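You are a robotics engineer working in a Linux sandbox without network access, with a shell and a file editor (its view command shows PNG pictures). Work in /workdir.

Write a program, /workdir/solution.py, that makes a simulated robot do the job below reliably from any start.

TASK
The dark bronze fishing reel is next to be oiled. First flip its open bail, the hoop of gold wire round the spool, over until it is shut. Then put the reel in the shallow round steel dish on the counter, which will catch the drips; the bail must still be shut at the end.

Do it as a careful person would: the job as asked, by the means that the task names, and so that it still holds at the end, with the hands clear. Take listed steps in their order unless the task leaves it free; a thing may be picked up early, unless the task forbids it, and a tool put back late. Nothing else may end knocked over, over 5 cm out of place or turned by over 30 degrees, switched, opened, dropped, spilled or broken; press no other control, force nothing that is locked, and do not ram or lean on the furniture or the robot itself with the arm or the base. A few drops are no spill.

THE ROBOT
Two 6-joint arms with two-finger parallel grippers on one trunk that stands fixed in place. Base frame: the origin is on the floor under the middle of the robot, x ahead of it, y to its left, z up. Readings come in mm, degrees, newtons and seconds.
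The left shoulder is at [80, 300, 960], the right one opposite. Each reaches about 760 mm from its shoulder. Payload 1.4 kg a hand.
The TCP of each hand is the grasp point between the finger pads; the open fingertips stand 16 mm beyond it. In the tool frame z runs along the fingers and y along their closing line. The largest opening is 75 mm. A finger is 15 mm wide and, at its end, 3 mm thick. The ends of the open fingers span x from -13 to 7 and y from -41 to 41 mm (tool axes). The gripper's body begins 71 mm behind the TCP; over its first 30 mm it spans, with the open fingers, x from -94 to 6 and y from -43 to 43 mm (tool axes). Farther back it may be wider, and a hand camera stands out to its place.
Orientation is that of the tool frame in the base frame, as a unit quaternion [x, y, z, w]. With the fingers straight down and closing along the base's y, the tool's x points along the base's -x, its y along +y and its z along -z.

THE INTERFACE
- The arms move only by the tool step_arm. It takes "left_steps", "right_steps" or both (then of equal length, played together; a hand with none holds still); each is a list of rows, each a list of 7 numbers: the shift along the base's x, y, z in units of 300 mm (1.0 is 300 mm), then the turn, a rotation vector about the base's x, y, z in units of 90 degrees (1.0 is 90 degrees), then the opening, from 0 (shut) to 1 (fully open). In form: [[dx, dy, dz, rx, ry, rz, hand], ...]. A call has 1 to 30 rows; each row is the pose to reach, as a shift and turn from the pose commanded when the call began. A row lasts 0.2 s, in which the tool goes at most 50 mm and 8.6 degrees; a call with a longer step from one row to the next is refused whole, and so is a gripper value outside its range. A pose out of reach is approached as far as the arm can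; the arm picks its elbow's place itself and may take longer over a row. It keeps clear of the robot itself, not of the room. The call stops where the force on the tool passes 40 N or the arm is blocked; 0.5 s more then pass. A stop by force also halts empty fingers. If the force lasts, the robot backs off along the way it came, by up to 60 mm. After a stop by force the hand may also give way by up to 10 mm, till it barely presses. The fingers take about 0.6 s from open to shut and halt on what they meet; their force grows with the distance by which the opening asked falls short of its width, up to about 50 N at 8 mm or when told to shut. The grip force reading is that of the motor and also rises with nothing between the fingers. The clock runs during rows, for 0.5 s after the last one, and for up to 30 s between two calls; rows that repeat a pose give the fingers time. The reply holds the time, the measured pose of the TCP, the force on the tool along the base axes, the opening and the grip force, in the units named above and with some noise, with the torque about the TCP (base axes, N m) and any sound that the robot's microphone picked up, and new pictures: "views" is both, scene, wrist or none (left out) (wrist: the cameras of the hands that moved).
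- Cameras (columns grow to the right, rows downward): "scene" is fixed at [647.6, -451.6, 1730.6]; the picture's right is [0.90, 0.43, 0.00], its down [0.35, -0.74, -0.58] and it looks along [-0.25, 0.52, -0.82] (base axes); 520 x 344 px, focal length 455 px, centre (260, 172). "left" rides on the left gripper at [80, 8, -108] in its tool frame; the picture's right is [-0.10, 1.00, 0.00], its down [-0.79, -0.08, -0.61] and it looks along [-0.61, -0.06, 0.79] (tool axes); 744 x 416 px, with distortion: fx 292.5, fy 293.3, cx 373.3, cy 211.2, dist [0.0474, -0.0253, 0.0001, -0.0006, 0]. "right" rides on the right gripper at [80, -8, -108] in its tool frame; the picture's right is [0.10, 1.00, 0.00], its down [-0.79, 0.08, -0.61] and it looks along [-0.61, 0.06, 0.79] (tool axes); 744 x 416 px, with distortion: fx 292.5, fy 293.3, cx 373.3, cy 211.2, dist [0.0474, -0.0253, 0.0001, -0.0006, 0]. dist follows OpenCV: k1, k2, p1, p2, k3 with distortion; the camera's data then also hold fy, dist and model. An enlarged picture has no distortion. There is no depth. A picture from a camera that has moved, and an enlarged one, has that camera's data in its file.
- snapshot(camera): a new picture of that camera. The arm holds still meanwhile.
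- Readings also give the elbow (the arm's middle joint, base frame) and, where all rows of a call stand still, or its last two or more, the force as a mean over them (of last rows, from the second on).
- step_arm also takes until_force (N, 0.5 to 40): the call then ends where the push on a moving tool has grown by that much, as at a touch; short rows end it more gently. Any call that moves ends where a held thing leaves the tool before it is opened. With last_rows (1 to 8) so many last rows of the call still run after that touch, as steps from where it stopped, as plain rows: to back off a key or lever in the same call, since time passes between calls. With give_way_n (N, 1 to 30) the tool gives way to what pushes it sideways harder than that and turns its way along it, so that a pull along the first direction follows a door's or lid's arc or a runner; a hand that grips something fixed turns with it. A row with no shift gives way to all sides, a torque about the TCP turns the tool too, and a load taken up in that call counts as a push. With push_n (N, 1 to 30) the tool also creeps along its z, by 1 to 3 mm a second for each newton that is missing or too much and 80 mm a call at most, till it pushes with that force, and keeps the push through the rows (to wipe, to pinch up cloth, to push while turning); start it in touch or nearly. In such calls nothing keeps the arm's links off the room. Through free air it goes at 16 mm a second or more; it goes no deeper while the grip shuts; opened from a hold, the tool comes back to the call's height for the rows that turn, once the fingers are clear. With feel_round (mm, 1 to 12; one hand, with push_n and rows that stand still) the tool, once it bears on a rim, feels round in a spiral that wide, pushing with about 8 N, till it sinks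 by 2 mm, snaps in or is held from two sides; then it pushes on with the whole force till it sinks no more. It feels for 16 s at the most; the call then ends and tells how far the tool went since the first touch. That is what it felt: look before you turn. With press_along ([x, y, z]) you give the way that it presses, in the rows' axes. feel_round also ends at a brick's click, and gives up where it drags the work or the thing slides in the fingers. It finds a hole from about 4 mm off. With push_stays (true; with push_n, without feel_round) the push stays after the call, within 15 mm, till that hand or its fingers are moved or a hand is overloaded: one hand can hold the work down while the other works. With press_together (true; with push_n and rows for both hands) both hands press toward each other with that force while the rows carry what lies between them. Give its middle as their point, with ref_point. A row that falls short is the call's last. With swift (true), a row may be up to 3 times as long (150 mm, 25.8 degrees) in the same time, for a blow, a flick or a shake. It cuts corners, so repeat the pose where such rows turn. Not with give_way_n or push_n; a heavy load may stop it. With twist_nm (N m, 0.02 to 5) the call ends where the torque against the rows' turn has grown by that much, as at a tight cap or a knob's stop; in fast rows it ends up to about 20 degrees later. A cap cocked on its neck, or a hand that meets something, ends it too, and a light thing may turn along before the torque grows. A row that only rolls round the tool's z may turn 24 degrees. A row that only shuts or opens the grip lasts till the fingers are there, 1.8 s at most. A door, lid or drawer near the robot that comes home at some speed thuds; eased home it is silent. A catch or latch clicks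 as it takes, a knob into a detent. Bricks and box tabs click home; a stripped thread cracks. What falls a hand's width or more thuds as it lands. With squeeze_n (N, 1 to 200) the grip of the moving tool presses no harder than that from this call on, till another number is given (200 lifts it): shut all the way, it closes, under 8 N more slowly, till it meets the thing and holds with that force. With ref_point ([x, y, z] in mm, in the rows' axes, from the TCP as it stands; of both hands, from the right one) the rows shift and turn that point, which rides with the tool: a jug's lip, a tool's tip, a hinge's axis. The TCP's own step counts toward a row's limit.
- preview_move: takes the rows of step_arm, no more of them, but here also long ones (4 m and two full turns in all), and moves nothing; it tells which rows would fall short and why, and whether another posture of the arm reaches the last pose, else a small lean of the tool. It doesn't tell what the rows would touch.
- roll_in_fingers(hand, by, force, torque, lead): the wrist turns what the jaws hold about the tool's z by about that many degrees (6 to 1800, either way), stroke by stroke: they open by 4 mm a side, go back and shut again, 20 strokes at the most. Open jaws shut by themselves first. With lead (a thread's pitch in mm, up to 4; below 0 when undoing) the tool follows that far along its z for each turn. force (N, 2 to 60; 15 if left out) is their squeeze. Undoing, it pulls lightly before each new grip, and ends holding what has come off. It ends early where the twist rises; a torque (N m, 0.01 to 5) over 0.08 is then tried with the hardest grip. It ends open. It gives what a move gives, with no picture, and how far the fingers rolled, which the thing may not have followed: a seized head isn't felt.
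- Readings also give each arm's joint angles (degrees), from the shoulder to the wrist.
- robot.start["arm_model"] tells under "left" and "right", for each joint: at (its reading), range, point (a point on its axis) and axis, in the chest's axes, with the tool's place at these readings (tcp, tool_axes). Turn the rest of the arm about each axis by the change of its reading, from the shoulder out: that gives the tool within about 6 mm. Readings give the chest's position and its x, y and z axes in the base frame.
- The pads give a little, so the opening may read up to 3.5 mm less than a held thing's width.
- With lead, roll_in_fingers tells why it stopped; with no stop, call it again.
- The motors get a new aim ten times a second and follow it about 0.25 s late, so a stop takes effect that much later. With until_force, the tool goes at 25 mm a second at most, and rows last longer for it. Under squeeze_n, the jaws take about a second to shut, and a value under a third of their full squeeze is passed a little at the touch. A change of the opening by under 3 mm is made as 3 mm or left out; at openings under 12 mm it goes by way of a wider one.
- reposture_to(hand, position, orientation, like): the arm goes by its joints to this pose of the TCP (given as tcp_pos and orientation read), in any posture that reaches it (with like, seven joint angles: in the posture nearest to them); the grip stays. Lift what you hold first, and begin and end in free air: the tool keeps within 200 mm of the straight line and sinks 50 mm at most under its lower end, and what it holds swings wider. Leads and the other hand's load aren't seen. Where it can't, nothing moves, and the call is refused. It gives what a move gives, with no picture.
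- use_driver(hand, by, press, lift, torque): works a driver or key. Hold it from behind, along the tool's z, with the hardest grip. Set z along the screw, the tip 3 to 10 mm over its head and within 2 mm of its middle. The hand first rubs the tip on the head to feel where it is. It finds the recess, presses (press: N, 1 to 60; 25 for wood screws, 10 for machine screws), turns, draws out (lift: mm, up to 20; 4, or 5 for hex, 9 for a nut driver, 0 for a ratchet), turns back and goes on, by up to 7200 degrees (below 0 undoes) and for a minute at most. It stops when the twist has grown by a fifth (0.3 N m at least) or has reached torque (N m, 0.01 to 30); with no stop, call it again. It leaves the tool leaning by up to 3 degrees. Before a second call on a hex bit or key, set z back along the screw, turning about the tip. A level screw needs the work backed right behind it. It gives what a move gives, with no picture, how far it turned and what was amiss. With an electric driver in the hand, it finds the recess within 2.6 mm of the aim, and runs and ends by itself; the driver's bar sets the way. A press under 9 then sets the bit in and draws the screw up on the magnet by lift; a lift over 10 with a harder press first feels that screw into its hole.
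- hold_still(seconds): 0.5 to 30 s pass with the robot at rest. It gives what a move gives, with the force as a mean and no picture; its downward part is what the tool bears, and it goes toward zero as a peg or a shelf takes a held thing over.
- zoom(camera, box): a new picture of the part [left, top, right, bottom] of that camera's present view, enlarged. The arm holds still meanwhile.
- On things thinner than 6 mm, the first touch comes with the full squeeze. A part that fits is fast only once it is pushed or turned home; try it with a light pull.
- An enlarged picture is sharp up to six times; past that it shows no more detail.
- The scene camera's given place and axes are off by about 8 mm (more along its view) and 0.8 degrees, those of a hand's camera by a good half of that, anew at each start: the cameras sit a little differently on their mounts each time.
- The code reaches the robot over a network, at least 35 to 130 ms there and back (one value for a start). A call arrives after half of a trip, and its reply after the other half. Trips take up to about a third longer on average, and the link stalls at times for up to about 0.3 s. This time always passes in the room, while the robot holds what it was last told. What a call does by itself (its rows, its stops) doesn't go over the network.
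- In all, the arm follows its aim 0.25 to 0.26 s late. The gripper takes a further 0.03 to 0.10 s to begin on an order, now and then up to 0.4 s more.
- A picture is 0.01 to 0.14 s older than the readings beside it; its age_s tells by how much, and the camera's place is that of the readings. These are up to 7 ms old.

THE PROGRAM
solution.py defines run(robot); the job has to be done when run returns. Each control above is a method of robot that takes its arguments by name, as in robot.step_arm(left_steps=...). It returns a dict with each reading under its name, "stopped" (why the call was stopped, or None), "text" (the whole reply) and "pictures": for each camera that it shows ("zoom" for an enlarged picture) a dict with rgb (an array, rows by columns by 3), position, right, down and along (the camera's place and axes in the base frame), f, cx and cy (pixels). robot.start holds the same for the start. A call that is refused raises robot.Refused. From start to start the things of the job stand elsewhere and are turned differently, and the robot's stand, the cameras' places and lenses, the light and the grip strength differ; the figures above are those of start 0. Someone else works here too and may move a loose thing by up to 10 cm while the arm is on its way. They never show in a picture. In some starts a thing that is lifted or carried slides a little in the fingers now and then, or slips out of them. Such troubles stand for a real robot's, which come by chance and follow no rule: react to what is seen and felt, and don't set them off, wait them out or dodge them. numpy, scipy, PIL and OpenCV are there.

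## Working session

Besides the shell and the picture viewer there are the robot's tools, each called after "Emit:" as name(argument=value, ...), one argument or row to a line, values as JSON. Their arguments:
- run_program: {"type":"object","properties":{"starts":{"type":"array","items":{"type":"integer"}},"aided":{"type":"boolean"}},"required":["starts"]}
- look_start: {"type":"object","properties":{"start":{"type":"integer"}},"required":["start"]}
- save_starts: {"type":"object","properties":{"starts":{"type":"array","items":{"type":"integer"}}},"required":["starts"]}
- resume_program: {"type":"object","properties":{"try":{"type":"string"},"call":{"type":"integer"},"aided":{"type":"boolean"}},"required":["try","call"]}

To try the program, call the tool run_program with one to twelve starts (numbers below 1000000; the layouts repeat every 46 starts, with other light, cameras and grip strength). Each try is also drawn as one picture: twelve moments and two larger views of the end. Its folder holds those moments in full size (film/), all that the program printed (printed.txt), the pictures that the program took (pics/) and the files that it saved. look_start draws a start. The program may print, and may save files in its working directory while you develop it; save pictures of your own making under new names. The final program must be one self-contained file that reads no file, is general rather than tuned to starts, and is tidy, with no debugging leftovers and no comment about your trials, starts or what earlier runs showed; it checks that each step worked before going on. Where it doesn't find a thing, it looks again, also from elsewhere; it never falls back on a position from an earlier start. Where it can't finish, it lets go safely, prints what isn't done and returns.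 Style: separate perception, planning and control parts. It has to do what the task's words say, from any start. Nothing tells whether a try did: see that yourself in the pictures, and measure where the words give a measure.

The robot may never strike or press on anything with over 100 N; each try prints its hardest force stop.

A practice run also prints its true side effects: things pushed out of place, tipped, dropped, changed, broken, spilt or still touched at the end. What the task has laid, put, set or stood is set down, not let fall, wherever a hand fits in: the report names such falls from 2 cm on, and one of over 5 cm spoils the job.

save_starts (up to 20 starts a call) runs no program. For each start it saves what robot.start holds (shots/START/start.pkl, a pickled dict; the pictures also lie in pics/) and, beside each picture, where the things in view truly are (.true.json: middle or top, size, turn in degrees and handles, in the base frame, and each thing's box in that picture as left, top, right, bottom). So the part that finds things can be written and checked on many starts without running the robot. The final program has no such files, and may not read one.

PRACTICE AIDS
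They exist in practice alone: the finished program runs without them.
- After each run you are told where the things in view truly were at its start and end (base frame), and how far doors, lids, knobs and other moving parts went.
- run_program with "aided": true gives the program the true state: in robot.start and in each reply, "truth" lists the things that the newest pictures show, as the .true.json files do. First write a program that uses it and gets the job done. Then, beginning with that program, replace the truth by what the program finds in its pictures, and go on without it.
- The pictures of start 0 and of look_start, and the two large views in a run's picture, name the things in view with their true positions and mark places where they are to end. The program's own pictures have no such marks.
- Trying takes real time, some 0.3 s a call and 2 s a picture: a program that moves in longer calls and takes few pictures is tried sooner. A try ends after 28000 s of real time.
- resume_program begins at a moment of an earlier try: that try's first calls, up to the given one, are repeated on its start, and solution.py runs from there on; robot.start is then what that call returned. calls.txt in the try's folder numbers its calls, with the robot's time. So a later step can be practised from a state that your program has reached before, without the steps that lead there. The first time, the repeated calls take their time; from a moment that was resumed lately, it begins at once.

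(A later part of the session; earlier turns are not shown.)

Emit:
run_program(
  starts=[184,188,190,191,192,193,197,198,199,200,201,202],
)

```text
start 184: the program ran to its end; ended at 244 s after 107 calls; force stops 0; side effects: none; picture: runs/026_start184/film.png
truly, at the start (base frame, mm): bronze reel bail middle [572.0, -12.0, 987.0], turned to 118.0 degrees (shut 0.0, open 118.0); bronze reel middle [568.0, 61.0, 949.0], turned 137.0 degrees; parts dish middle [553.0, -107.0, 911.0], turned 4.0 degrees; bronze reel rotor middle [553.0, 25.0, 960.0], turned to -1.8 degrees (shut 0.0, open 360.0); bronze reel crank middle [569.0, 8.0, 917.0], turned to -0.3 degrees (shut 0.0, open 360.0); bronze reel spool middle [567.0, 18.0, 980.0], turned 137.0 degrees; bronze reel grip middle [609.0, -29.0, 917.0], turned to 2.0 degrees (shut 0.0, open 360.0); bronze reel drag knob middle [584.0, 10.0, 1002.0], turned 137.0 degrees
truly, at the end (base frame, mm): bronze reel bail middle [520.0, -117.0, 1004.0], turned to -0.0 degrees (shut 0.0, open 118.0); bronze reel middle [572.0, -114.0, 951.0], turned 70.0 degrees; parts dish middle [553.0, -108.0, 911.0], turned 4.0 degrees; bronze reel drag knob middle [535.0, -152.0, 1004.0], turned 70.0 degrees; bronze reel grip middle [507.0, -188.0, 918.0], turned to 20.8 degrees (shut 0.0, open 360.0); bronze reel spool middle [534.0, -133.0, 982.0], turned 70.0 degrees
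truly, parts that move: bronze reel bail turns from 0 (shut) to 118 (open) degrees: 118 at the start, -0 to 118 on the way, -0 at the end; bronze reel rotor turns from 0 (shut) to 360 (open) degrees: -1.8 at the start, -1.8 to 5.6 on the way, 1.9 at the end; bronze reel crank turns from 0 (shut) to 360 (open) degrees: -0.3 at the start, -0.3 to 1.1 on the way, 0.4 at the end; bronze reel grip turns from 0 (shut) to 360 (open) degrees: 2 at the start, 2 to 20.8 on the way, 20.8 at the end; bronze reel anti-reverse switch turns from -22 (shut) to 22 (open) degrees: -22 at the start, -22 to -22 on the way, -22 at the end; medium silver reel rotor turns from 0 (shut) to 360 (open) degrees: -0 at the start, -0 to -0 on the way, -0 at the end; large silver reel bail turns from 0 (shut) to 118 (open) degrees: -0 at the start, -0 to -0 on the way, -0 at the end; small silver reel rotor turns from 0 (shut) to 360 (open) degrees: -0 at the start, -0 to -0 on the way, -0 at the end
Done: the bail is shut and the reel lies in the dish.
Sr(-97,25) Fr(-45,15) Lr(-78,30) calls 107 t 243 cpu 108 fails 0

start 188: the program ran to its end; ended at 173 s after 80 calls; force stops 0; side effects: none; picture: runs/026_start188/film.png
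truly, at the start (base frame, mm): bronze reel bail middle [484.0, 181.0, 987.0], turned to 118.0 degrees (shut 0.0, open 118.0); bronze reel middle [441.0, 123.0, 949.0], turned -82.0 degrees; parts dish middle [475.0, -256.0, 911.0], turned -94.0 degrees; bronze reel grip middle [466.0, 218.0, 917.0], turned to 2.0 degrees (shut 0.0, open 360.0); bronze reel crank middle [474.0, 164.0, 917.0], turned to -0.4 degrees (shut 0.0, open 360.0); bronze reel drag knob middle [462.0, 173.0, 1002.0], turned -82.0 degrees; bronze reel spool middle [469.0, 156.0, 980.0], turned -82.0 degrees; bronze reel rotor middle [476.0, 141.0, 960.0], turned to -1.9 degrees (shut 0.0, open 360.0)
truly, at the end (base frame, mm): bronze reel bail middle [498.0, -239.0, 1003.0], turned to -0.0 degrees (shut 0.0, open 118.0); bronze reel middle [445.0, -252.0, 951.0], turned -102.0 degrees; parts dish middle [475.0, -257.0, 911.0], turned -94.0 degrees; bronze reel drag knob middle [477.0, -208.0, 1003.0], turned -102.0 degrees; bronze reel spool middle [480.0, -227.0, 982.0], turned -102.0 degrees; bronze reel rotor middle [483.0, -245.0, 963.0], turned to -3.5 degrees (shut 0.0, open 360.0); bronze reel anti-reverse switch middle [510.0, -264.0, 950.0], turned to -22.0 degrees (shut -22.0, open 22.0); bronze reel crank middle [490.0, -224.0, 920.0], turned to -0.7 degrees (shut 0.0, open 360.0); bronze reel grip middle [498.0, -170.0, 917.0], turned to -0.3 degrees (shut 0.0, open 360.0)
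truly, parts that move: bronze reel bail turns from 0 (shut) to 118 (open) degrees: 118 at the start, -0 to 118 on the way, -0 at the end; bronze reel grip turns from 0 (shut) to 360 (open) degrees: 2 at the start, -0.3 to 2 on the way, -0.3 at the end; bronze reel crank turns from 0 (shut) to 360 (open) degrees: -0.4 at the start, -0.7 to -0.4 on the way, -0.7 at the end; bronze reel rotor turns from 0 (shut) to 360 (open) degrees: -1.9 at the start, -3.5 to -1.9 on the way, -3.5 at the end; small silver reel rotor turns from 0 (shut) to 360 (open) degrees: -0 at the start, -0 to -0 on the way, -0 at the end; small silver reel crank turns from 0 (shut) to 360 (open) degrees: -0 at the start, -0 to -0 on the way, -0 at the end; small silver reel bail turns from 0 (shut) to 118 (open) degrees: -0 at the start, -0 to -0 on the way, -0 at the end; small silver reel grip turns from 0 (shut) to 360 (open) degrees: 0 at the start, 0 to 0 on the way, 0 at the end
Done: the bail is shut and the reel lies in the dish.
Fl(17,17) Ll(55,31) calls 80 t 172 cpu 56 fails 0

start 190: the program ran to its end; ended at 178 s after 74 calls; force stops 0; side effects: none; picture: runs/026_start190/film.png
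truly, at the start (base frame, mm): bronze reel bail middle [470.0, 205.0, 987.0], turned to 118.0 degrees (shut 0.0, open 118.0); bronze reel middle [496.0, 137.0, 949.0], turned -24.0 degrees; parts dish middle [518.0, -303.0, 911.0], turned -107.0 degrees; bronze reel grip middle [429.0, 209.0, 917.0], turned to 1.9 degrees (shut 0.0, open 360.0); bronze reel drag knob middle [465.0, 181.0, 1002.0], turned -24.0 degrees; bronze reel spool middle [483.0, 178.0, 980.0], turned -24.0 degrees; bronze reel crank middle [479.0, 187.0, 917.0], turned to -0.3 degrees (shut 0.0, open 360.0); bronze reel rotor middle [500.0, 176.0, 960.0], turned to -1.7 degrees (shut 0.0, open 360.0)
truly, at the end (base frame, mm): bronze reel bail middle [509.0, -277.0, 1003.0], turned to -0.0 degrees (shut 0.0, open 118.0); bronze reel middle [495.0, -330.0, 951.0], turned -41.0 degrees; parts dish middle [518.0, -303.0, 911.0], turned -107.0 degrees; bronze reel drag knob middle [471.0, -281.0, 1003.0], turned -41.0 degrees; bronze reel spool middle [490.0, -287.0, 982.0], turned -41.0 degrees; bronze reel rotor middle [507.0, -293.0, 963.0], turned to -3.5 degrees (shut 0.0, open 360.0); bronze reel grip middle [448.0, -243.0, 917.0], turned to 2.8 degrees (shut 0.0, open 360.0); bronze reel crank middle [492.0, -277.0, 920.0], turned to -0.7 degrees (shut 0.0, open 360.0)
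truly, parts that move: bronze reel bail turns from 0 (shut) to 118 (open) degrees: 118 at the start, -0 to 118 on the way, -0 at the end; bronze reel grip turns from 0 (shut) to 360 (open) degrees: 1.9 at the start, 1.9 to 3 on the way, 2.8 at the end; bronze reel crank turns from 0 (shut) to 360 (open) degrees: -0.3 at the start, -0.7 to -0.3 on the way, -0.7 at the end; bronze reel rotor turns from 0 (shut) to 360 (open) degrees: -1.7 at the start, -3.5 to -1.7 on the way, -3.5 at the end; medium silver reel rotor turns from 0 (shut) to 360 (open) degrees: -0 at the start, -0 to -0 on the way, -0 at the end; large silver reel bail turns from 0 (shut) to 118 (open) degrees: -0 at the start, -0 to -0 on the way, -0 at the end; medium silver reel bail turns from 0 (shut) to 118 (open) degrees: -0 at the start, -0 to -0 on the way, -0 at the end; small silver reel rotor turns from 0 (shut) to 360 (open) degrees: -0 at the start, -0 to -0 on the way, -0 at the end
Done: the bail is shut and the reel lies in the dish.
Fr(28,5) Lr(55,31) calls 74 t 177 cpu 69 fails 0

start 191: the program ran to its end; ended at 246 s after 121 calls; force stops 0; side effects: none; picture: runs/026_start191/film.png
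truly, at the start (base frame, mm): bronze reel bail middle [620.0, 174.0, 987.0], turned to 118.0 degrees (shut 0.0, open 118.0); bronze reel middle [556.0, 209.0, 949.0], turned -164.0 degrees; parts dish middle [434.0, -278.0, 911.0], turned 171.0 degrees; bronze reel rotor middle [579.0, 177.0, 960.0], turned to -1.8 degrees (shut 0.0, open 360.0); bronze reel spool middle [593.0, 185.0, 980.0], turned -164.0 degrees; bronze reel drag knob middle [608.0, 195.0, 1002.0], turned -164.0 degrees; bronze reel crank middle [601.0, 182.0, 917.0], turned to -0.3 degrees (shut 0.0, open 360.0); bronze reel grip middle [654.0, 197.0, 917.0], turned to 1.9 degrees (shut 0.0, open 360.0)
truly, at the end (base frame, mm): bronze reel bail middle [454.0, -260.0, 1003.0], turned to -0.0 degrees (shut 0.0, open 118.0); bronze reel middle [402.0, -276.0, 951.0], turned -99.0 degrees; parts dish middle [434.0, -278.0, 911.0], turned 171.0 degrees; bronze reel drag knob middle [431.0, -230.0, 1003.0], turned -99.0 degrees; bronze reel spool middle [436.0, -249.0, 982.0], turned -99.0 degrees; bronze reel rotor middle [439.0, -266.0, 963.0], turned to -3.5 degrees (shut 0.0, open 360.0); bronze reel anti-reverse switch middle [467.0, -285.0, 950.0], turned to -22.0 degrees (shut -22.0, open 22.0); bronze reel crank middle [446.0, -246.0, 920.0], turned to -0.7 degrees (shut 0.0, open 360.0); bronze reel grip middle [451.0, -191.0, 917.0], turned to 1.3 degrees (shut 0.0, open 360.0)
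truly, parts that move: bronze reel bail turns from 0 (shut) to 118 (open) degrees: 118 at the start, -0 to 118 on the way, -0 at the end; bronze reel rotor turns from 0 (shut) to 360 (open) degrees: -1.8 at the start, -3.8 to -1.8 on the way, -3.5 at the end; bronze reel crank turns from 0 (shut) to 360 (open) degrees: -0.3 at the start, -0.7 to -0.3 on the way, -0.7 at the end; bronze reel grip turns from 0 (shut) to 360 (open) degrees: 1.9 at the start, -0.1 to 1.9 on the way, 1.3 at the end; medium silver reel rotor turns from 0 (shut) to 360 (open) degrees: -0 at the start, -0 to -0 on the way, -0 at the end; medium silver reel bail turns from 0 (shut) to 118 (open) degrees: -0 at the start, -0 to -0 on the way, -0 at the end; small silver reel rotor turns from 0 (shut) to 360 (open) degrees: -0 at the start, -0 to -0 on the way, -0 at the end; small silver reel bail turns from 0 (shut) to 118 (open) degrees: -0 at the start, -0 to -0 on the way, -0 at the end
Done: the bail is shut and the reel lies in the dish.
Tr(163,18) Fl(-2,13) Lr(61,37) calls 121 t 245 cpu 87 fails 0

start 192: the program ran to its end; ended at 165 s after 70 calls; force stops 0; side effects: none; picture: runs/026_start192/film.png
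truly, at the start (base frame, mm): bronze reel bail middle [492.0, -33.0, 987.0], turned to 118.0 degrees (shut 0.0, open 118.0); bronze reel middle [562.0, -52.0, 949.0], turned 29.0 degrees; parts dish middle [538.0, -252.0, 911.0], turned -49.0 degrees; bronze reel anti-reverse switch middle [532.0, 6.0, 944.0], turned to -22.0 degrees (shut -22.0, open 22.0); bronze reel rotor middle [533.0, -26.0, 960.0], turned to -2.0 degrees (shut 0.0, open 360.0); bronze reel spool middle [521.0, -38.0, 980.0], turned 29.0 degrees; bronze reel drag knob middle [508.0, -51.0, 1002.0], turned 29.0 degrees; bronze reel crank middle [512.0, -36.0, 917.0], turned to -0.4 degrees (shut 0.0, open 360.0); bronze reel grip middle [464.0, -63.0, 917.0], turned to 2.7 degrees (shut 0.0, open 360.0)
truly, at the end (base frame, mm): bronze reel bail middle [508.0, -237.0, 1003.0], turned to -0.0 degrees (shut 0.0, open 118.0); bronze reel middle [546.0, -276.0, 951.0], turned 20.0 degrees; parts dish middle [537.0, -252.0, 911.0], turned -49.0 degrees; bronze reel drag knob middle [492.0, -271.0, 1004.0], turned 20.0 degrees; bronze reel spool middle [507.0, -258.0, 982.0], turned 20.0 degrees; bronze reel grip middle [448.0, -274.0, 918.0], turned to 3.2 degrees (shut 0.0, open 360.0); bronze reel rotor middle [520.0, -247.0, 963.0], turned to -3.5 degrees (shut 0.0, open 360.0); bronze reel crank middle [498.0, -252.0, 920.0], turned to -0.7 degrees (shut 0.0, open 360.0); bronze reel anti-reverse switch middle [523.0, -214.0, 949.0], turned to -22.0 degrees (shut -22.0, open 22.0)
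truly, parts that move: bronze reel bail turns from 0 (shut) to 118 (open) degrees: 118 at the start, -0 to 118 on the way, -0 at the end; bronze reel anti-reverse switch turns from -22 (shut) to 22 (open) degrees: -22 at the start, -22 to -22 on the way, -22 at the end; bronze reel rotor turns from 0 (shut) to 360 (open) degrees: -2 at the start, -3.5 to -2 on the way, -3.5 at the end; bronze reel crank turns from 0 (shut) to 360 (open) degrees: -0.4 at the start, -0.7 to -0.4 on the way, -0.7 at the end; bronze reel grip turns from 0 (shut) to 360 (open) degrees: 2.7 at the start, 2.7 to 3.2 on the way, 3.2 at the end; large silver reel bail turns from 0 (shut) to 118 (open) degrees: -0 at the start, -0 to -0 on the way, -0 at the end; medium silver reel rotor turns from 0 (shut) to 360 (open) degrees: -0 at the start, -0 to -0 on the way, -0 at the end; large silver reel rotor turns from 0 (shut) to 360 (open) degrees: 0 at the start, 0 to 0 on the way, 0 at the end
Done: the bail is shut and the reel lies in the dish.
Fr(9,18) Lr(0,50) calls 70 t 164 cpu 74 fails 0

start 193: the program ran to its end; ended at 160 s after 74 calls; force stops 0; side effects: none; picture: runs/026_start193/film.png
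truly, at the start (base frame, mm): bronze reel bail middle [617.0, 224.0, 986.0], turned to 118.0 degrees (shut 0.0, open 118.0); bronze reel middle [566.0, 173.0, 949.0], turned -91.0 degrees; parts dish middle [566.0, -157.0, 911.0], turned 161.0 degrees; bronze reel spool middle [598.0, 201.0, 980.0], turned -91.0 degrees; bronze reel grip middle [605.0, 263.0, 917.0], turned to 1.6 degrees (shut 0.0, open 360.0); bronze reel rotor middle [603.0, 185.0, 960.0], turned to -2.8 degrees (shut 0.0, open 360.0); bronze reel crank middle [604.0, 208.0, 917.0], turned to -0.5 degrees (shut 0.0, open 360.0)
truly, at the end (base frame, mm): bronze reel bail middle [581.0, -137.0, 1003.0], turned to -0.0 degrees (shut 0.0, open 118.0); bronze reel middle [536.0, -167.0, 951.0], turned -82.0 degrees; parts dish middle [566.0, -157.0, 911.0], turned 161.0 degrees; bronze reel drag knob middle [551.0, -115.0, 1003.0], turned -82.0 degrees; bronze reel spool middle [560.0, -132.0, 982.0], turned -82.0 degrees
truly, parts that move: bronze reel bail turns from 0 (shut) to 118 (open) degrees: 118 at the start, -0 to 118 on the way, -0 at the end; bronze reel grip turns from 0 (shut) to 360 (open) degrees: 1.6 at the start, 1.6 to 3.8 on the way, 3.8 at the end; bronze reel rotor turns from 0 (shut) to 360 (open) degrees: -2.8 at the start, -3.5 to -2.8 on the way, -3.4 at the end; bronze reel crank turns from 0 (shut) to 360 (open) degrees: -0.5 at the start, -0.7 to -0.5 on the way, -0.7 at the end; small silver reel rotor turns from 0 (shut) to 360 (open) degrees: -0 at the start, -0 to -0 on the way, -0 at the end; small silver reel crank turns from 0 (shut) to 360 (open) degrees: -0 at the start, -0 to -0 on the way, -0 at the end; small silver reel bail turns from 0 (shut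) to 118 (open) degrees: -0 at the start, -0 to -0 on the way, -0 at the end; small silver reel grip turns from 0 (shut) to 360 (open) degrees: 0 at the start, 0 to 0 on the way, 0 at the end
Done: the bail is shut and the reel lies in the dish.
Fl(28,5) Ll(55,31) calls 74 t 159 cpu 64 fails 1

start 197: the program ran to its end; ended at 235 s after 108 calls; force stops 0; side effects: none; picture: runs/026_start197/film.png
truly, at the start (base frame, mm): bronze reel bail middle [701.0, 211.0, 987.0], turned to 118.0 degrees (shut 0.0, open 118.0); bronze reel middle [636.0, 242.0, 949.0], turned -161.0 degrees; parts dish middle [529.0, -146.0, 911.0], turned 64.0 degrees; bronze reel rotor middle [660.0, 211.0, 960.0], turned to -1.8 degrees (shut 0.0, open 360.0); bronze reel spool middle [673.0, 220.0, 980.0], turned -161.0 degrees; bronze reel drag knob middle [688.0, 231.0, 1002.0], turned -161.0 degrees
truly, at the end (base frame, mm): bronze reel bail middle [556.0, -138.0, 1004.0], turned to -0.0 degrees (shut 0.0, open 118.0); bronze reel middle [504.0, -144.0, 949.0], turned -111.0 degrees; parts dish middle [533.0, -150.0, 911.0], turned 64.0 degrees
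truly, parts that move: bronze reel bail turns from 0 (shut) to 118 (open) degrees: 118 at the start, -0 to 118 on the way, -0 at the end; bronze reel rotor turns from 0 (shut) to 360 (open) degrees: -1.8 at the start, -3.6 to -1.7 on the way, -2.4 at the end; small silver reel rotor turns from 0 (shut) to 360 (open) degrees: -0 at the start, -0 to -0 on the way, -0 at the end; bronze reel anti-reverse switch turns from -22 (shut) to 22 (open) degrees: -22 at the start, -22 to -22 on the way, -22 at the end; bronze reel crank turns from 0 (shut) to 360 (open) degrees: -0.3 at the start, -0.7 to -0.3 on the way, -0.5 at the end; bronze reel grip turns from 0 (shut) to 360 (open) degrees: 1.9 at the start, 1.9 to 10.3 on the way, 9.2 at the end; small silver reel bail turns from 0 (shut) to 118 (open) degrees: -0 at the start, -0 to -0 on the way, -0 at the end; small silver reel crank turns from 0 (shut) to 360 (open) degrees: -0 at the start, -0 to -0 on the way, -0 at the end
Done: the bail is shut and the reel lies in the dish.
Tl(147,17) Fl(49,6) Ll(61,37) calls 108 t 234 cpu 86 fails 0

start 198: the program ran to its end; ended at 155 s after 70 calls; force stops 0; side effects: none; picture: runs/026_start198/film.png
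truly, at the start (base frame, mm): bronze reel bail middle [519.0, 61.0, 986.0], turned to 118.0 degrees (shut 0.0, open 118.0); bronze reel middle [587.0, 34.0, 949.0], turned 22.0 degrees; parts dish middle [435.0, -59.0, 911.0], turned 159.0 degrees; bronze reel grip middle [488.0, 34.0, 917.0], turned to 1.7 degrees (shut 0.0, open 360.0); bronze reel drag knob middle [533.0, 42.0, 1002.0], turned 22.0 degrees; bronze reel spool middle [548.0, 53.0, 980.0], turned 22.0 degrees; bronze reel rotor middle [560.0, 64.0, 960.0], turned to -2.7 degrees (shut 0.0, open 360.0); bronze reel crank middle [539.0, 56.0, 917.0], turned to -0.5 degrees (shut 0.0, open 360.0)
truly, at the end (base frame, mm): bronze reel bail middle [406.0, -47.0, 1003.0], turned to -0.0 degrees (shut 0.0, open 118.0); bronze reel middle [445.0, -85.0, 951.0], turned 20.0 degrees; parts dish middle [435.0, -60.0, 911.0], turned 159.0 degrees; bronze reel drag knob middle [391.0, -81.0, 1004.0], turned 20.0 degrees; bronze reel spool middle [406.0, -68.0, 982.0], turned 20.0 degrees; bronze reel grip middle [347.0, -84.0, 917.0], turned to 1.7 degrees (shut 0.0, open 360.0); bronze reel rotor middle [418.0, -57.0, 963.0], turned to -3.4 degrees (shut 0.0, open 360.0)
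truly, parts that move: bronze reel bail turns from 0 (shut) to 118 (open) degrees: 118 at the start, -0 to 118 on the way, -0 at the end; bronze reel grip turns from 0 (shut) to 360 (open) degrees: 1.7 at the start, 1.7 to 1.7 on the way, 1.7 at the end; bronze reel rotor turns from 0 (shut) to 360 (open) degrees: -2.7 at the start, -3.5 to -2.7 on the way, -3.4 at the end; bronze reel crank turns from 0 (shut) to 360 (open) degrees: -0.5 at the start, -0.7 to -0.5 on the way, -0.7 at the end; large silver reel bail turns from 0 (shut) to 118 (open) degrees: -0 at the start, -0 to -0 on the way, -0 at the end; medium silver reel rotor turns from 0 (shut) to 360 (open) degrees: -0 at the start, -0 to -0 on the way, -0 at the end; bronze reel anti-reverse switch turns from -22 (shut) to 22 (open) degrees: -22 at the start, -22 to -22 on the way, -22 at the end; medium silver reel anti-reverse switch turns from -22 (shut) to 22 (open) degrees: -22 at the start, -22 to -22 on the way, -22 at the end
Done: the bail is shut and the reel lies in the dish.
Fr(9,18) Ll(-64,40) calls 70 t 154 cpu 66 fails 0

start 199: the program ran to its end; ended at 148 s after 69 calls; force stops 0; side effects: none; picture: runs/026_start199/film.png
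truly, at the start (base frame, mm): bronze reel bail middle [539.0, 79.0, 986.0], turned to 118.0 degrees (shut 0.0, open 118.0); bronze reel middle [594.0, 126.0, 949.0], turned 84.0 degrees; parts dish middle [518.0, -113.0, 911.0], turned 25.0 degrees; bronze reel rotor middle [556.0, 116.0, 960.0], turned to -2.8 degrees (shut 0.0, open 360.0); bronze reel spool middle [559.0, 100.0, 980.0], turned 84.0 degrees; bronze reel drag knob middle [563.0, 82.0, 1002.0], turned 84.0 degrees
truly, at the end (base frame, mm): bronze reel bail middle [488.0, -129.0, 1003.0], turned to -0.0 degrees (shut 0.0, open 118.0); bronze reel middle [540.0, -115.0, 951.0], turned 79.0 degrees; parts dish middle [518.0, -113.0, 911.0], turned 25.0 degrees; bronze reel spool middle [506.0, -140.0, 982.0], turned 79.0 degrees; bronze reel rotor middle [503.0, -124.0, 963.0], turned to -2.8 degrees (shut 0.0, open 360.0); bronze reel anti-reverse switch middle [476.0, -104.0, 950.0], turned to -22.0 degrees (shut -22.0, open 22.0)
truly, parts that move: bronze reel bail turns from 0 (shut) to 118 (open) degrees: 118 at the start, -0 to 118 on the way, -0 at the end; bronze reel rotor turns from 0 (shut) to 360 (open) degrees: -2.8 at the start, -3.3 to -2.1 on the way, -2.8 at the end; bronze reel anti-reverse switch turns from -22 (shut) to 22 (open) degrees: -22 at the start, -22 to -22 on the way, -22 at the end; large silver reel bail turns from 0 (shut) to 118 (open) degrees: -0 at the start, -0 to -0 on the way, -0 at the end; medium silver reel rotor turns from 0 (shut) to 360 (open) degrees: -0 at the start, -0 to -0 on the way, -0 at the end; medium silver reel bail turns from 0 (shut) to 118 (open) degrees: -0 at the start, -0 to -0 on the way, -0 at the end; large silver reel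 rotor turns from 0 (shut) to 360 (open) degrees: 0 at the start, 0 to 0 on the way, 0 at the end; medium silver reel crank turns from 0 (shut) to 360 (open) degrees: -0 at the start, -0 to -0 on the way, -0 at the end
Done: the bail is shut and the reel lies in the dish.
Fr(-40,11) Lr(-78,30) calls 69 t 148 cpu 60 fails 0

start 200: the program ran to its end; ended at 865 s after 345 calls; force stops 0; side effects: none; picture: runs/026_start200/film.png
truly, at the start (base frame, mm): bronze reel bail middle [651.0, -13.0, 986.0], turned to 118.0 degrees (shut 0.0, open 118.0); bronze reel middle [618.0, 53.0, 949.0], turned 161.0 degrees; parts dish middle [557.0, -179.0, 911.0], turned 105.0 degrees; bronze reel rotor middle [618.0, 13.0, 960.0], turned to -2.8 degrees (shut 0.0, open 360.0); bronze reel anti-reverse switch middle [595.0, -9.0, 944.0], turned to -22.0 degrees (shut -22.0, open 22.0); bronze reel spool middle [635.0, 12.0, 980.0], turned 161.0 degrees
truly, at the end (base frame, mm): bronze reel bail middle [560.0, -199.0, 995.0], turned to -0.0 degrees (shut 0.0, open 118.0); bronze reel middle [547.0, -210.0, 951.0], turned -119.0 degrees; parts dish middle [574.0, -220.0, 911.0], turned 89.0 degrees; bronze reel spool middle [588.0, -197.0, 982.0], turned -123.0 degrees; bronze reel drag knob middle [591.0, -178.0, 1004.0], turned -119.0 degrees; bronze reel rotor middle [586.0, -214.0, 963.0], turned to 93.9 degrees (shut 0.0, open 360.0); bronze reel anti-reverse switch middle [605.0, -241.0, 949.0], turned to -22.0 degrees (shut -22.0, open 22.0)
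truly, parts that move: bronze reel bail turns from 0 (shut) to 118 (open) degrees: 118 at the start, -0 to 118 on the way, -0 at the end; bronze reel rotor turns from 0 (shut) to 360 (open) degrees: -2.8 at the start, -3 to 93.9 on the way, 93.9 at the end; bronze reel anti-reverse switch turns from -22 (shut) to 22 (open) degrees: -22 at the start, -22 to -20.7 on the way, -22 at the end; small silver reel rotor turns from 0 (shut) to 360 (open) degrees: -0 at the start, -0 to -0 on the way, -0 at the end; small silver reel bail turns from 0 (shut) to 118 (open) degrees: -0 at the start, -0 to -0 on the way, -0 at the end; small silver reel crank turns from 0 (shut) to 360 (open) degrees: -0 at the start, -0 to -0 on the way, -0 at the end; bronze reel crank turns from 0 (shut) to 360 (open) degrees: -0.5 at the start, -0.6 to 18.1 on the way, 18.1 at the end; small silver reel grip turns from 0 (shut) to 360 (open) degrees: 0 at the start, 0 to 0 on the way, 0 at the end
Setback: the left arm stopped short: stopped in row 3 (left hand): the held thing left the tool; the commanded pose is now the measured one
Setback: the right arm stopped short: stopped in row 12 (right hand): the held thing left the tool; the commanded pose is now the measured one
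Setback: the reel has slipped
Setback: the right arm stopped short: stopped in row 3 (right hand): the held thing left the tool; the commanded pose is now the measured one
Setback: the reel has slipped
Done: the bail is shut and the reel lies in the dish.
Tl(163,28) Tl(146,27) Tr(115,19) Tr(115,19) Fl(-31,22) Sr(151,35) Lr(89,39) Lr(89,39) calls 345 t 864 cpu 387 fails 10

start 201: the program ran to its end; ended at 172 s after 73 calls; force stops 0; side effects: none; picture: runs/026_start201/film.png
truly, at the start (base frame, mm): bronze reel bail middle [580.0, 78.0, 987.0], turned to 118.0 degrees (shut 0.0, open 118.0); bronze reel middle [511.0, 56.0, 949.0], turned -118.0 degrees; parts dish middle [527.0, -231.0, 911.0], turned 171.0 degrees; bronze reel drag knob middle [556.0, 84.0, 1002.0], turned -118.0 degrees; bronze reel spool middle [553.0, 66.0, 980.0], turned -118.0 degrees; bronze reel grip middle [587.0, 118.0, 917.0], turned to 1.9 degrees (shut 0.0, open 360.0); bronze reel rotor middle [549.0, 50.0, 960.0], turned to -1.8 degrees (shut 0.0, open 360.0); bronze reel crank middle [561.0, 70.0, 917.0], turned to -0.3 degrees (shut 0.0, open 360.0); bronze reel anti-reverse switch middle [568.0, 23.0, 944.0], turned to -22.0 degrees (shut -22.0, open 22.0)
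truly, at the end (base frame, mm): bronze reel bail middle [550.0, -216.0, 1003.0], turned to -0.0 degrees (shut 0.0, open 118.0); bronze reel middle [497.0, -229.0, 951.0], turned -101.0 degrees; parts dish middle [527.0, -232.0, 911.0], turned 170.0 degrees; bronze reel drag knob middle [528.0, -184.0, 1003.0], turned -101.0 degrees; bronze reel spool middle [532.0, -204.0, 982.0], turned -101.0 degrees; bronze reel rotor middle [535.0, -221.0, 963.0], turned to -3.4 degrees (shut 0.0, open 360.0)
truly, parts that move: bronze reel bail turns from 0 (shut) to 118 (open) degrees: 118 at the start, -0 to 118 on the way, -0 at the end; bronze reel grip turns from 0 (shut) to 360 (open) degrees: 1.9 at the start, -0.7 to 3.5 on the way, 0.1 at the end; bronze reel rotor turns from 0 (shut) to 360 (open) degrees: -1.8 at the start, -3.7 to -1.8 on the way, -3.4 at the end; bronze reel crank turns from 0 (shut) to 360 (open) degrees: -0.3 at the start, -0.7 to -0.3 on the way, -0.7 at the end; bronze reel anti-reverse switch turns from -22 (shut) to 22 (open) degrees: -22 at the start, -22 to -22 on the way, -22 at the end; small silver reel rotor turns from 0 (shut) to 360 (open) degrees: -0 at the start, -0 to -0 on the way, -0 at the end; small silver reel crank turns from 0 (shut) to 360 (open) degrees: -0 at the start, -0 to -0 on the way, -0 at the end; small silver reel grip turns from 0 (shut) to 360 (open) degrees: 0 at the start, 0 to 0 on the way, 0 at the end
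Done: the bail is shut and the reel lies in the dish.
Fl(30,13) Ll(67,21) calls 73 t 170 cpu 68 fails 0

start 202: the program ran to its end; ended at 220 s after 92 calls; force stops 0; side effects: none; picture: runs/026_start202/film.png
truly, at the start (base frame, mm): bronze reel bail middle [564.0, 73.0, 986.0], turned to 118.0 degrees (shut 0.0, open 118.0); bronze reel middle [496.0, 100.0, 949.0], turned -157.0 degrees; parts dish middle [477.0, -157.0, 911.0], turned 84.0 degrees; bronze reel rotor middle [522.0, 71.0, 960.0], turned to -2.7 degrees (shut 0.0, open 360.0); bronze reel spool middle [535.0, 81.0, 980.0], turned -157.0 degrees; bronze reel drag knob middle [549.0, 93.0, 1002.0], turned -157.0 degrees
truly, at the end (base frame, mm): bronze reel bail middle [500.0, -168.0, 1003.0], turned to -0.0 degrees (shut 0.0, open 118.0); bronze reel middle [461.0, -130.0, 951.0], turned -160.0 degrees; parts dish middle [477.0, -157.0, 911.0], turned 84.0 degrees; bronze reel anti-reverse switch middle [485.0, -191.0, 950.0], turned to -22.0 degrees (shut -22.0, open 22.0); bronze reel rotor middle [488.0, -158.0, 963.0], turned to -3.4 degrees (shut 0.0, open 360.0); bronze reel spool middle [500.0, -147.0, 982.0], turned -160.0 degrees; bronze reel drag knob middle [515.0, -134.0, 1003.0], turned -160.0 degrees
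truly, parts that move: bronze reel bail turns from 0 (shut) to 118 (open) degrees: 118 at the start, -0 to 118 on the way, -0 at the end; bronze reel rotor turns from 0 (shut) to 360 (open) degrees: -2.7 at the start, -3.4 to -2 on the way, -3.4 at the end; small silver reel rotor turns from 0 (shut) to 360 (open) degrees: -0 at the start, -0 to -0 on the way, -0 at the end; medium silver reel rotor turns from 0 (shut) to 360 (open) degrees: -0 at the start, -0 to -0 on the way, -0 at the end; bronze reel crank turns from 0 (shut) to 360 (open) degrees: -0.5 at the start, -0.7 to -0.4 on the way, -0.7 at the end; bronze reel grip turns from 0 (shut) to 360 (open) degrees: 1.6 at the start, 1.6 to 16.7 on the way, 15.6 at the end; bronze reel anti-reverse switch turns from -22 (shut) to 22 (open) degrees: -22 at the start, -22 to -22 on the way, -22 at the end; medium silver reel crank turns from 0 (shut) to 360 (open) degrees: -0 at the start, -0 to -0 on the way, -0 at the end
Done: the bail is shut and the reel lies in the dish.
Fl(62,27) Fl(62,27) Ll(67,21) calls 92 t 219 cpu 88 fails 0
```

```bash
cd /workdir; cut -c1-170 runs/026_start200/notes.txt; ls runs/026_start200 runs/026_start200/film
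```

```text
c0 t0 survey 
c6 t13 find scene reel
   #0 c8 scene reel 0.58 998 ok bail 118 0 d [-0.1  0.4 -3.1  9.  -9.   0.1] 
c8 t13 find scene dish
   #1 c10 scene dish 0.57 664 ok  d [ 0.   0.   0.   3.7 -0.3  0.1] 
c11 t13 choose_step 
c11 t13 inspect left reel
   #2 c15 left left 0.91 246 ok  d  
   #3 c16 left reel 0.64 1152 ok bail 118 0 d [ 0.2 -0.  -0.1 11.8 -7.8  0.1] 
c16 t68 pick_up Tl(163,28)
   #4 c21 left reel 0.65 975 ok  d [-0.1  0.3  0.2  0.1 -0.9  0. ] 
c28 t94 deliver 
   #5 c30 left reel 0.60 879 ok  d [ 5.3 10.7  4.7  8.  -1.1 -6.3] 
   #6 c34 left reel 0.17 888 FAIL  d [0. 0. 0. 0. 0. 0.] 
   #7 c35 left reel 0.43 637 ok  d [ 25.4   9.4  -4.9  -0.6 -10.  -10.3] 
   #8 c39 left reel 0.44 650 ok  d [ 0.3 -0.7 -0.2 -0.1 -0.  -0.9] 
c39 t121 set_down (array([406.9,  50. , 957. ]), array([  0.1,  -0.2,   0.2,  -0.8,   0.7, -91.3]))
STOP 49 stopped in row 3 (left hand): the held thing left the tool; the commanded pose is now the measured one
SETBACK the left arm stopped short: stopped in row 3 (left hand): the held thing left the tool; the commanded pose is now the measured one
c49 t142 back_out 
c51 t145 survey 
   #9 c57 scene reel 0.14 909 FAIL  d [0. 0. 0. 0. 0. 0.] 
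c57 t155 find scene reel
   #10 c58 scene reel 0.13 1146 FAIL  d [0. 0. 0. 0. 0. 0.] 
   #11 c60 scene reel 0.12 1205 FAIL  d [0. 0. 0. 0. 0. 0.] 
   #13 c61 scene reel 0.39 1116 FAIL  d [0. 0. 0. 0. 0. 0.] 
   #14 c62 scene reel 0.22 1281 FAIL  d [0. 0. 0. 0. 0. 0.] 
   #15 c63 scene reel 0.11 970 FAIL  d [0. 0. 0. 0. 0. 0.] 
   #16 c66 left left 0.88 237 ok  d  
   #17 c67 left reel 0.14 628 FAIL  d [0. 0. 0. 0. 0. 0.] 
c67 t200 find left reel
   #18 c68 left reel 0.15 730 FAIL  d [0. 0. 0. 0. 0. 0.] 
   #19 c70 left reel 0.49 728 ok  d [ 3.9 -6.9 24.8  8.7 18.9  1.4] 
   #20 c73 scene dish 0.55 656 ok  d [-0.  -0.  -0.  -0.1  0.   0. ] 
c73 t224 inspect left reel
   #22 c76 left reel 0.64 1115 ok bail 118 63 d [ 0.3 -0.2  2.1 -0.7 -1.5  0.2] 
c78 t237 choose_step 
c78 t237 inspect left reel
   #23 c81 left reel 0.59 1000 ok  d [-0.1 -0.4  0.7  4.  -1.2 -1.2] 
c81 t268 pick_up Tl(146,27)
   #24 c85 left reel 0.60 875 ok  d [ 0.1  0.1 -0.   0.2 -0.2 -0. ] 
c94 t288 deliver 
   #25 c96 left reel 0.55 802 ok  d [ 0.8  0.6  1.1  1.1 -0.9  0.1] 
   #26 c101 left reel 0.59 739 ok  d [10.1  2.6  1.3  1.2 -4.9 -4.1] 
   #27 c105 left reel 0.60 738 ok  d [ 1.1  0.3  0.2 -0.1 -0.  -0.2] 
   #28 c110 left reel 0.64 747 ok  d [-0.1 -0.5  0.2  0.2  0.1 -0.2] 
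c110 t331 set_down (array([431.9,   0. , 933. ]), array([ -0.3,  -0.1,  -0. ,   1.6,  -1.1, -45.7]))
c119 t347 back_out 
c121 t350 survey 
   #30 c125 scene reel 0.54 1230 ok bail 118 83 d [-1.2 -0.9 -3.7  0.7  1.1 -1.6] 
   #31 c126 scene dish 0.55 660 ok  d [-0.   0.   0.   0.1  0.1  0. ] 
c126 t357 choose_step 
c126 t357 inspect right reel
   #32 c130 right right 0.78 262 ok  d  
   #33 c131 right reel 0.61 938 ok bail 118 83 d [ 0.  -0.1 -0.5 -2.9  1.5 -0.3] 
c131 t400 pick_up Tr(115,19)
   #34 c135 right reel 0.62 823 ok bail 118 83 d [-0.   0.1  0.1  0.5 -1.3 -0. ] 
c146 t433 deliver 
   #35 c148 right reel 0.69 699 ok  d [-1.4  0.3  2.   1.3 -1.4  0.6] 
   #36 c154 right reel 0.61 639 ok  d [-9.3 -0.1  4.1 -2.1  7.  -5.2] 
   #37 c160 right reel 0.59 654 ok  d [ 1.8 -1.8 -0.1  3.4  1.2 -4. ] 
c160 t480 set_down (array([456.9, -50. , 931.4]), array([ -1.7,   1.1,   0. ,  22.7,  -1.7, -34.9]))
c169 t494 back_out 
c171 t498 survey 
   #38 c176 scene reel 0.53 1221 ok bail 118 83 d [-0.1 -0.1 -1.   0.9  4.7 -0.6] 
   #39 c177 scene dish 0.55 661 ok  d [-0.   0.   0.   0.1  0.1  0. ] 
c177 t510 choose_step 
c177 t510 inspect right reel
   #40 c181 right right 0.75 237 ok  d  
   #41 c182 right reel 0.52 1283 ok bail 118 83 d [-2.4  0.2 -1.2 -0.5  1.   1.7] 
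c182 t538 pick_up Tr(115,19)
   #42 c186 right reel 0.58 791 ok bail 118 83 d [ 0.7  0.2  1.1 -0.2 -1.  -0.7] 
c191 t571 deliver 
   #43 c193 right reel 0.69 699 ok bail 118 83 d [-0.4  0.5  2.5  3.9 -1.8 -0. ] 
   #44 c199 right reel 0.62 698 ok bail 118 83 d [-8.1 -1.1 -1.4  2.7  3.6 -4. ] 
   #45 c203 right reel 0.67 705 ok  d [-0.7 -1.1  0.2  1.4  0.8  0.1] 
c203 t607 set_down (array([481.9, -50. , 957. ]), array([  1.1,   0.8,  -0.2,  -1.2,   0.4, -32.9]))
c212 t623 back_out 
c214 t626 survey 
   #46 c218 scene reel 0.60 1091 ok bail 118 83 d [-0.5  1.8  1.4 -0.   9.   0.7] 
   #47 c219 scene dish 0.55 660 ok  d [-0.   0.   0.   0.1  0.1 -0. ] 
c219 t633 choose_step 
c219 t633 inspect left reel
   #48 c222 left reel 0.56 1113 ok bail 118 83 d [ 0.8  0.6  0.3 -0.9  1.1  0.2] 
c222 t644 flip Fl(-31,22)
   #49 c225 left reel 0.57 977 ok bail 118 83 d [ 0.5 -0.2 -0.3  1.3  0.8 -0.5] 
c232 t665 back_out 
c234 t668 survey 
   #50 c238 scene reel 0.64 1073 ok bail 0 83 d [-0.6 -1.  -1.  -1.9 -1.5  0.1] 
   #51 c239 scene dish 0.56 658 ok  d [-0.  0.  0.  0.  0. -0.] 
c239 t675 choose_step 
c239 t675 inspect right dish
   #52 c243 right dish 0.66 630 ok  d [-0.  -0.  -0.  -2.3 -4.3  0.3] 
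c243 t687 inspect right reel
   #53 c246 right reel 0.68 992 ok bail 0 83 d [ 0.1 -0.4  0.4  1.2  0.1  0.1] 
c246 t691 pick_up Sr(151,35)
   #55 c249 right reel 0.70 999 ok bail 0 78 d [ 0.3 -0.2 -0.4  0.3  0.1  0.3] 
c259 t709 deliver 
   #56 c261 right reel 0.68 747 ok bail 0 78 d [ 0.6 -0.1  0.1  0.1  0.   0.2] 
STOP 262 stopped in row 12 (right hand): the held thing left the tool; the commanded pose is now the measured one
SETBACK the right arm stopped short: stopped in row 12 (right hand): the held thing left the tool; the commanded pose is now the measured one
c262 t719 deliver 
c266 t722 put_down 
SETBACK the reel has slipped
c272 t731 back_out 
c274 t734 survey 
   #57 c278 scene reel 0.63 1214 ok bail 0 78 d [  0.7   5.3 -41.4   6.3  16.3  -1.1] 
   #58 c279 scene dish 0.04 596 FAIL  d [0. 0. 0. 0. 0. 0.] 
c279 t744 find scene dish
   #59 c280 scene dish 0.59 649 ok  d [ -0.    0.1   0.   16.9 -40.3  -0. ] 
c280 t744 choose_step 
c280 t744 inspect right reel
   #61 c283 right reel 0.67 1156 ok bail 0 81 d [ 0.5 -0.2  0.5 -1.5  3.4 -4.2] 
c283 t756 pick_up Lr(89,39)
   #62 c286 right reel 0.68 988 ok bail 0 81 d [ 0.1  0.2  0.4 -1.  -0.  -0.7] 
STOP 294 stopped in row 3 (right hand): the held thing left the tool; the commanded pose is now the measured one
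SETBACK the right arm stopped short: stopped in row 3 (right hand): the held thing left the tool; the commanded pose is now the measured one
c294 t780 deliver 
c295 t781 put_down 
SETBACK the reel has slipped
c297 t783 back_out 
c299 t786 survey 
   #63 c302 scene reel 0.61 1125 ok bail 0 81 d [-0.6  2.3  7.2 11.3  8.8  0.8] 
   #64 c303 scene dish 0.58 647 ok  d [-0.   0.1  0.  -0.  -0.  -0. ] 
c303 t793 choose_step 
c303 t793 inspect right dish
   #65 c306 right dish 0.56 624 ok  d [ 0.  -0.  -0.  -0.5  0.2  0. ] 
c306 t806 inspect right reel
   #67 c309 right reel 0.69 916 ok bail 0 88 d [ 0.2 -0.5  0.2 -1.8  1.4 -2.3] 
c309 t810 pick_up Lr(89,39)
   #68 c312 right reel 0.66 981 ok bail 0 88 d [ 0.3  0.2  0.6  1.   0.6 -0. ] 
c323 t831 deliver 
   #69 c325 right reel 0.59 951 ok bail 0 88 d [ 0.6 -1.2 -0.4  0.3  0.3  1. ] 
   #70 c328 right dish 0.25 137 ok  d [ 0.  -0.  -0.   0.3 -1.   0.1] 
   #72 c330 right reel 0.59 939 ok bail 0 92 d [ 0.   0.6  0.6  0.3  0.1 -0.4] 
c330 t840 set_down (array([ 584.5, -223.9,  961. ]), array([  0.2,  -1.1,  -0.3,  -1. ,  -1.8, -28.4]))
c339 t855 back_out 
c341 t858 survey 
   #73 c344 scene reel 0.65 1225 ok bail 0 92 d [-0.1  0.4 -1.4 -3.   0.   2.4] 
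   #74 c345 scene dish 0.54 360 ok  d [ 0.   0.  -0.   0.2  0.8  0. ] 
runs/026_start200:
calls.pkl
calls.txt
film
film.png
fits0.png
fits1.png
fits2.png
log.pkl
notes.txt
pics
printed.txt
solution.py

runs/026_start200/film:
00_0s.png
01_26s.png
02_74s.png
03_104s.png
04_141s.png
05_187s.png
06_267s.png
07_346s.png
08_476s.png
09_594s.png
10_734s.png
11_865s.png
```

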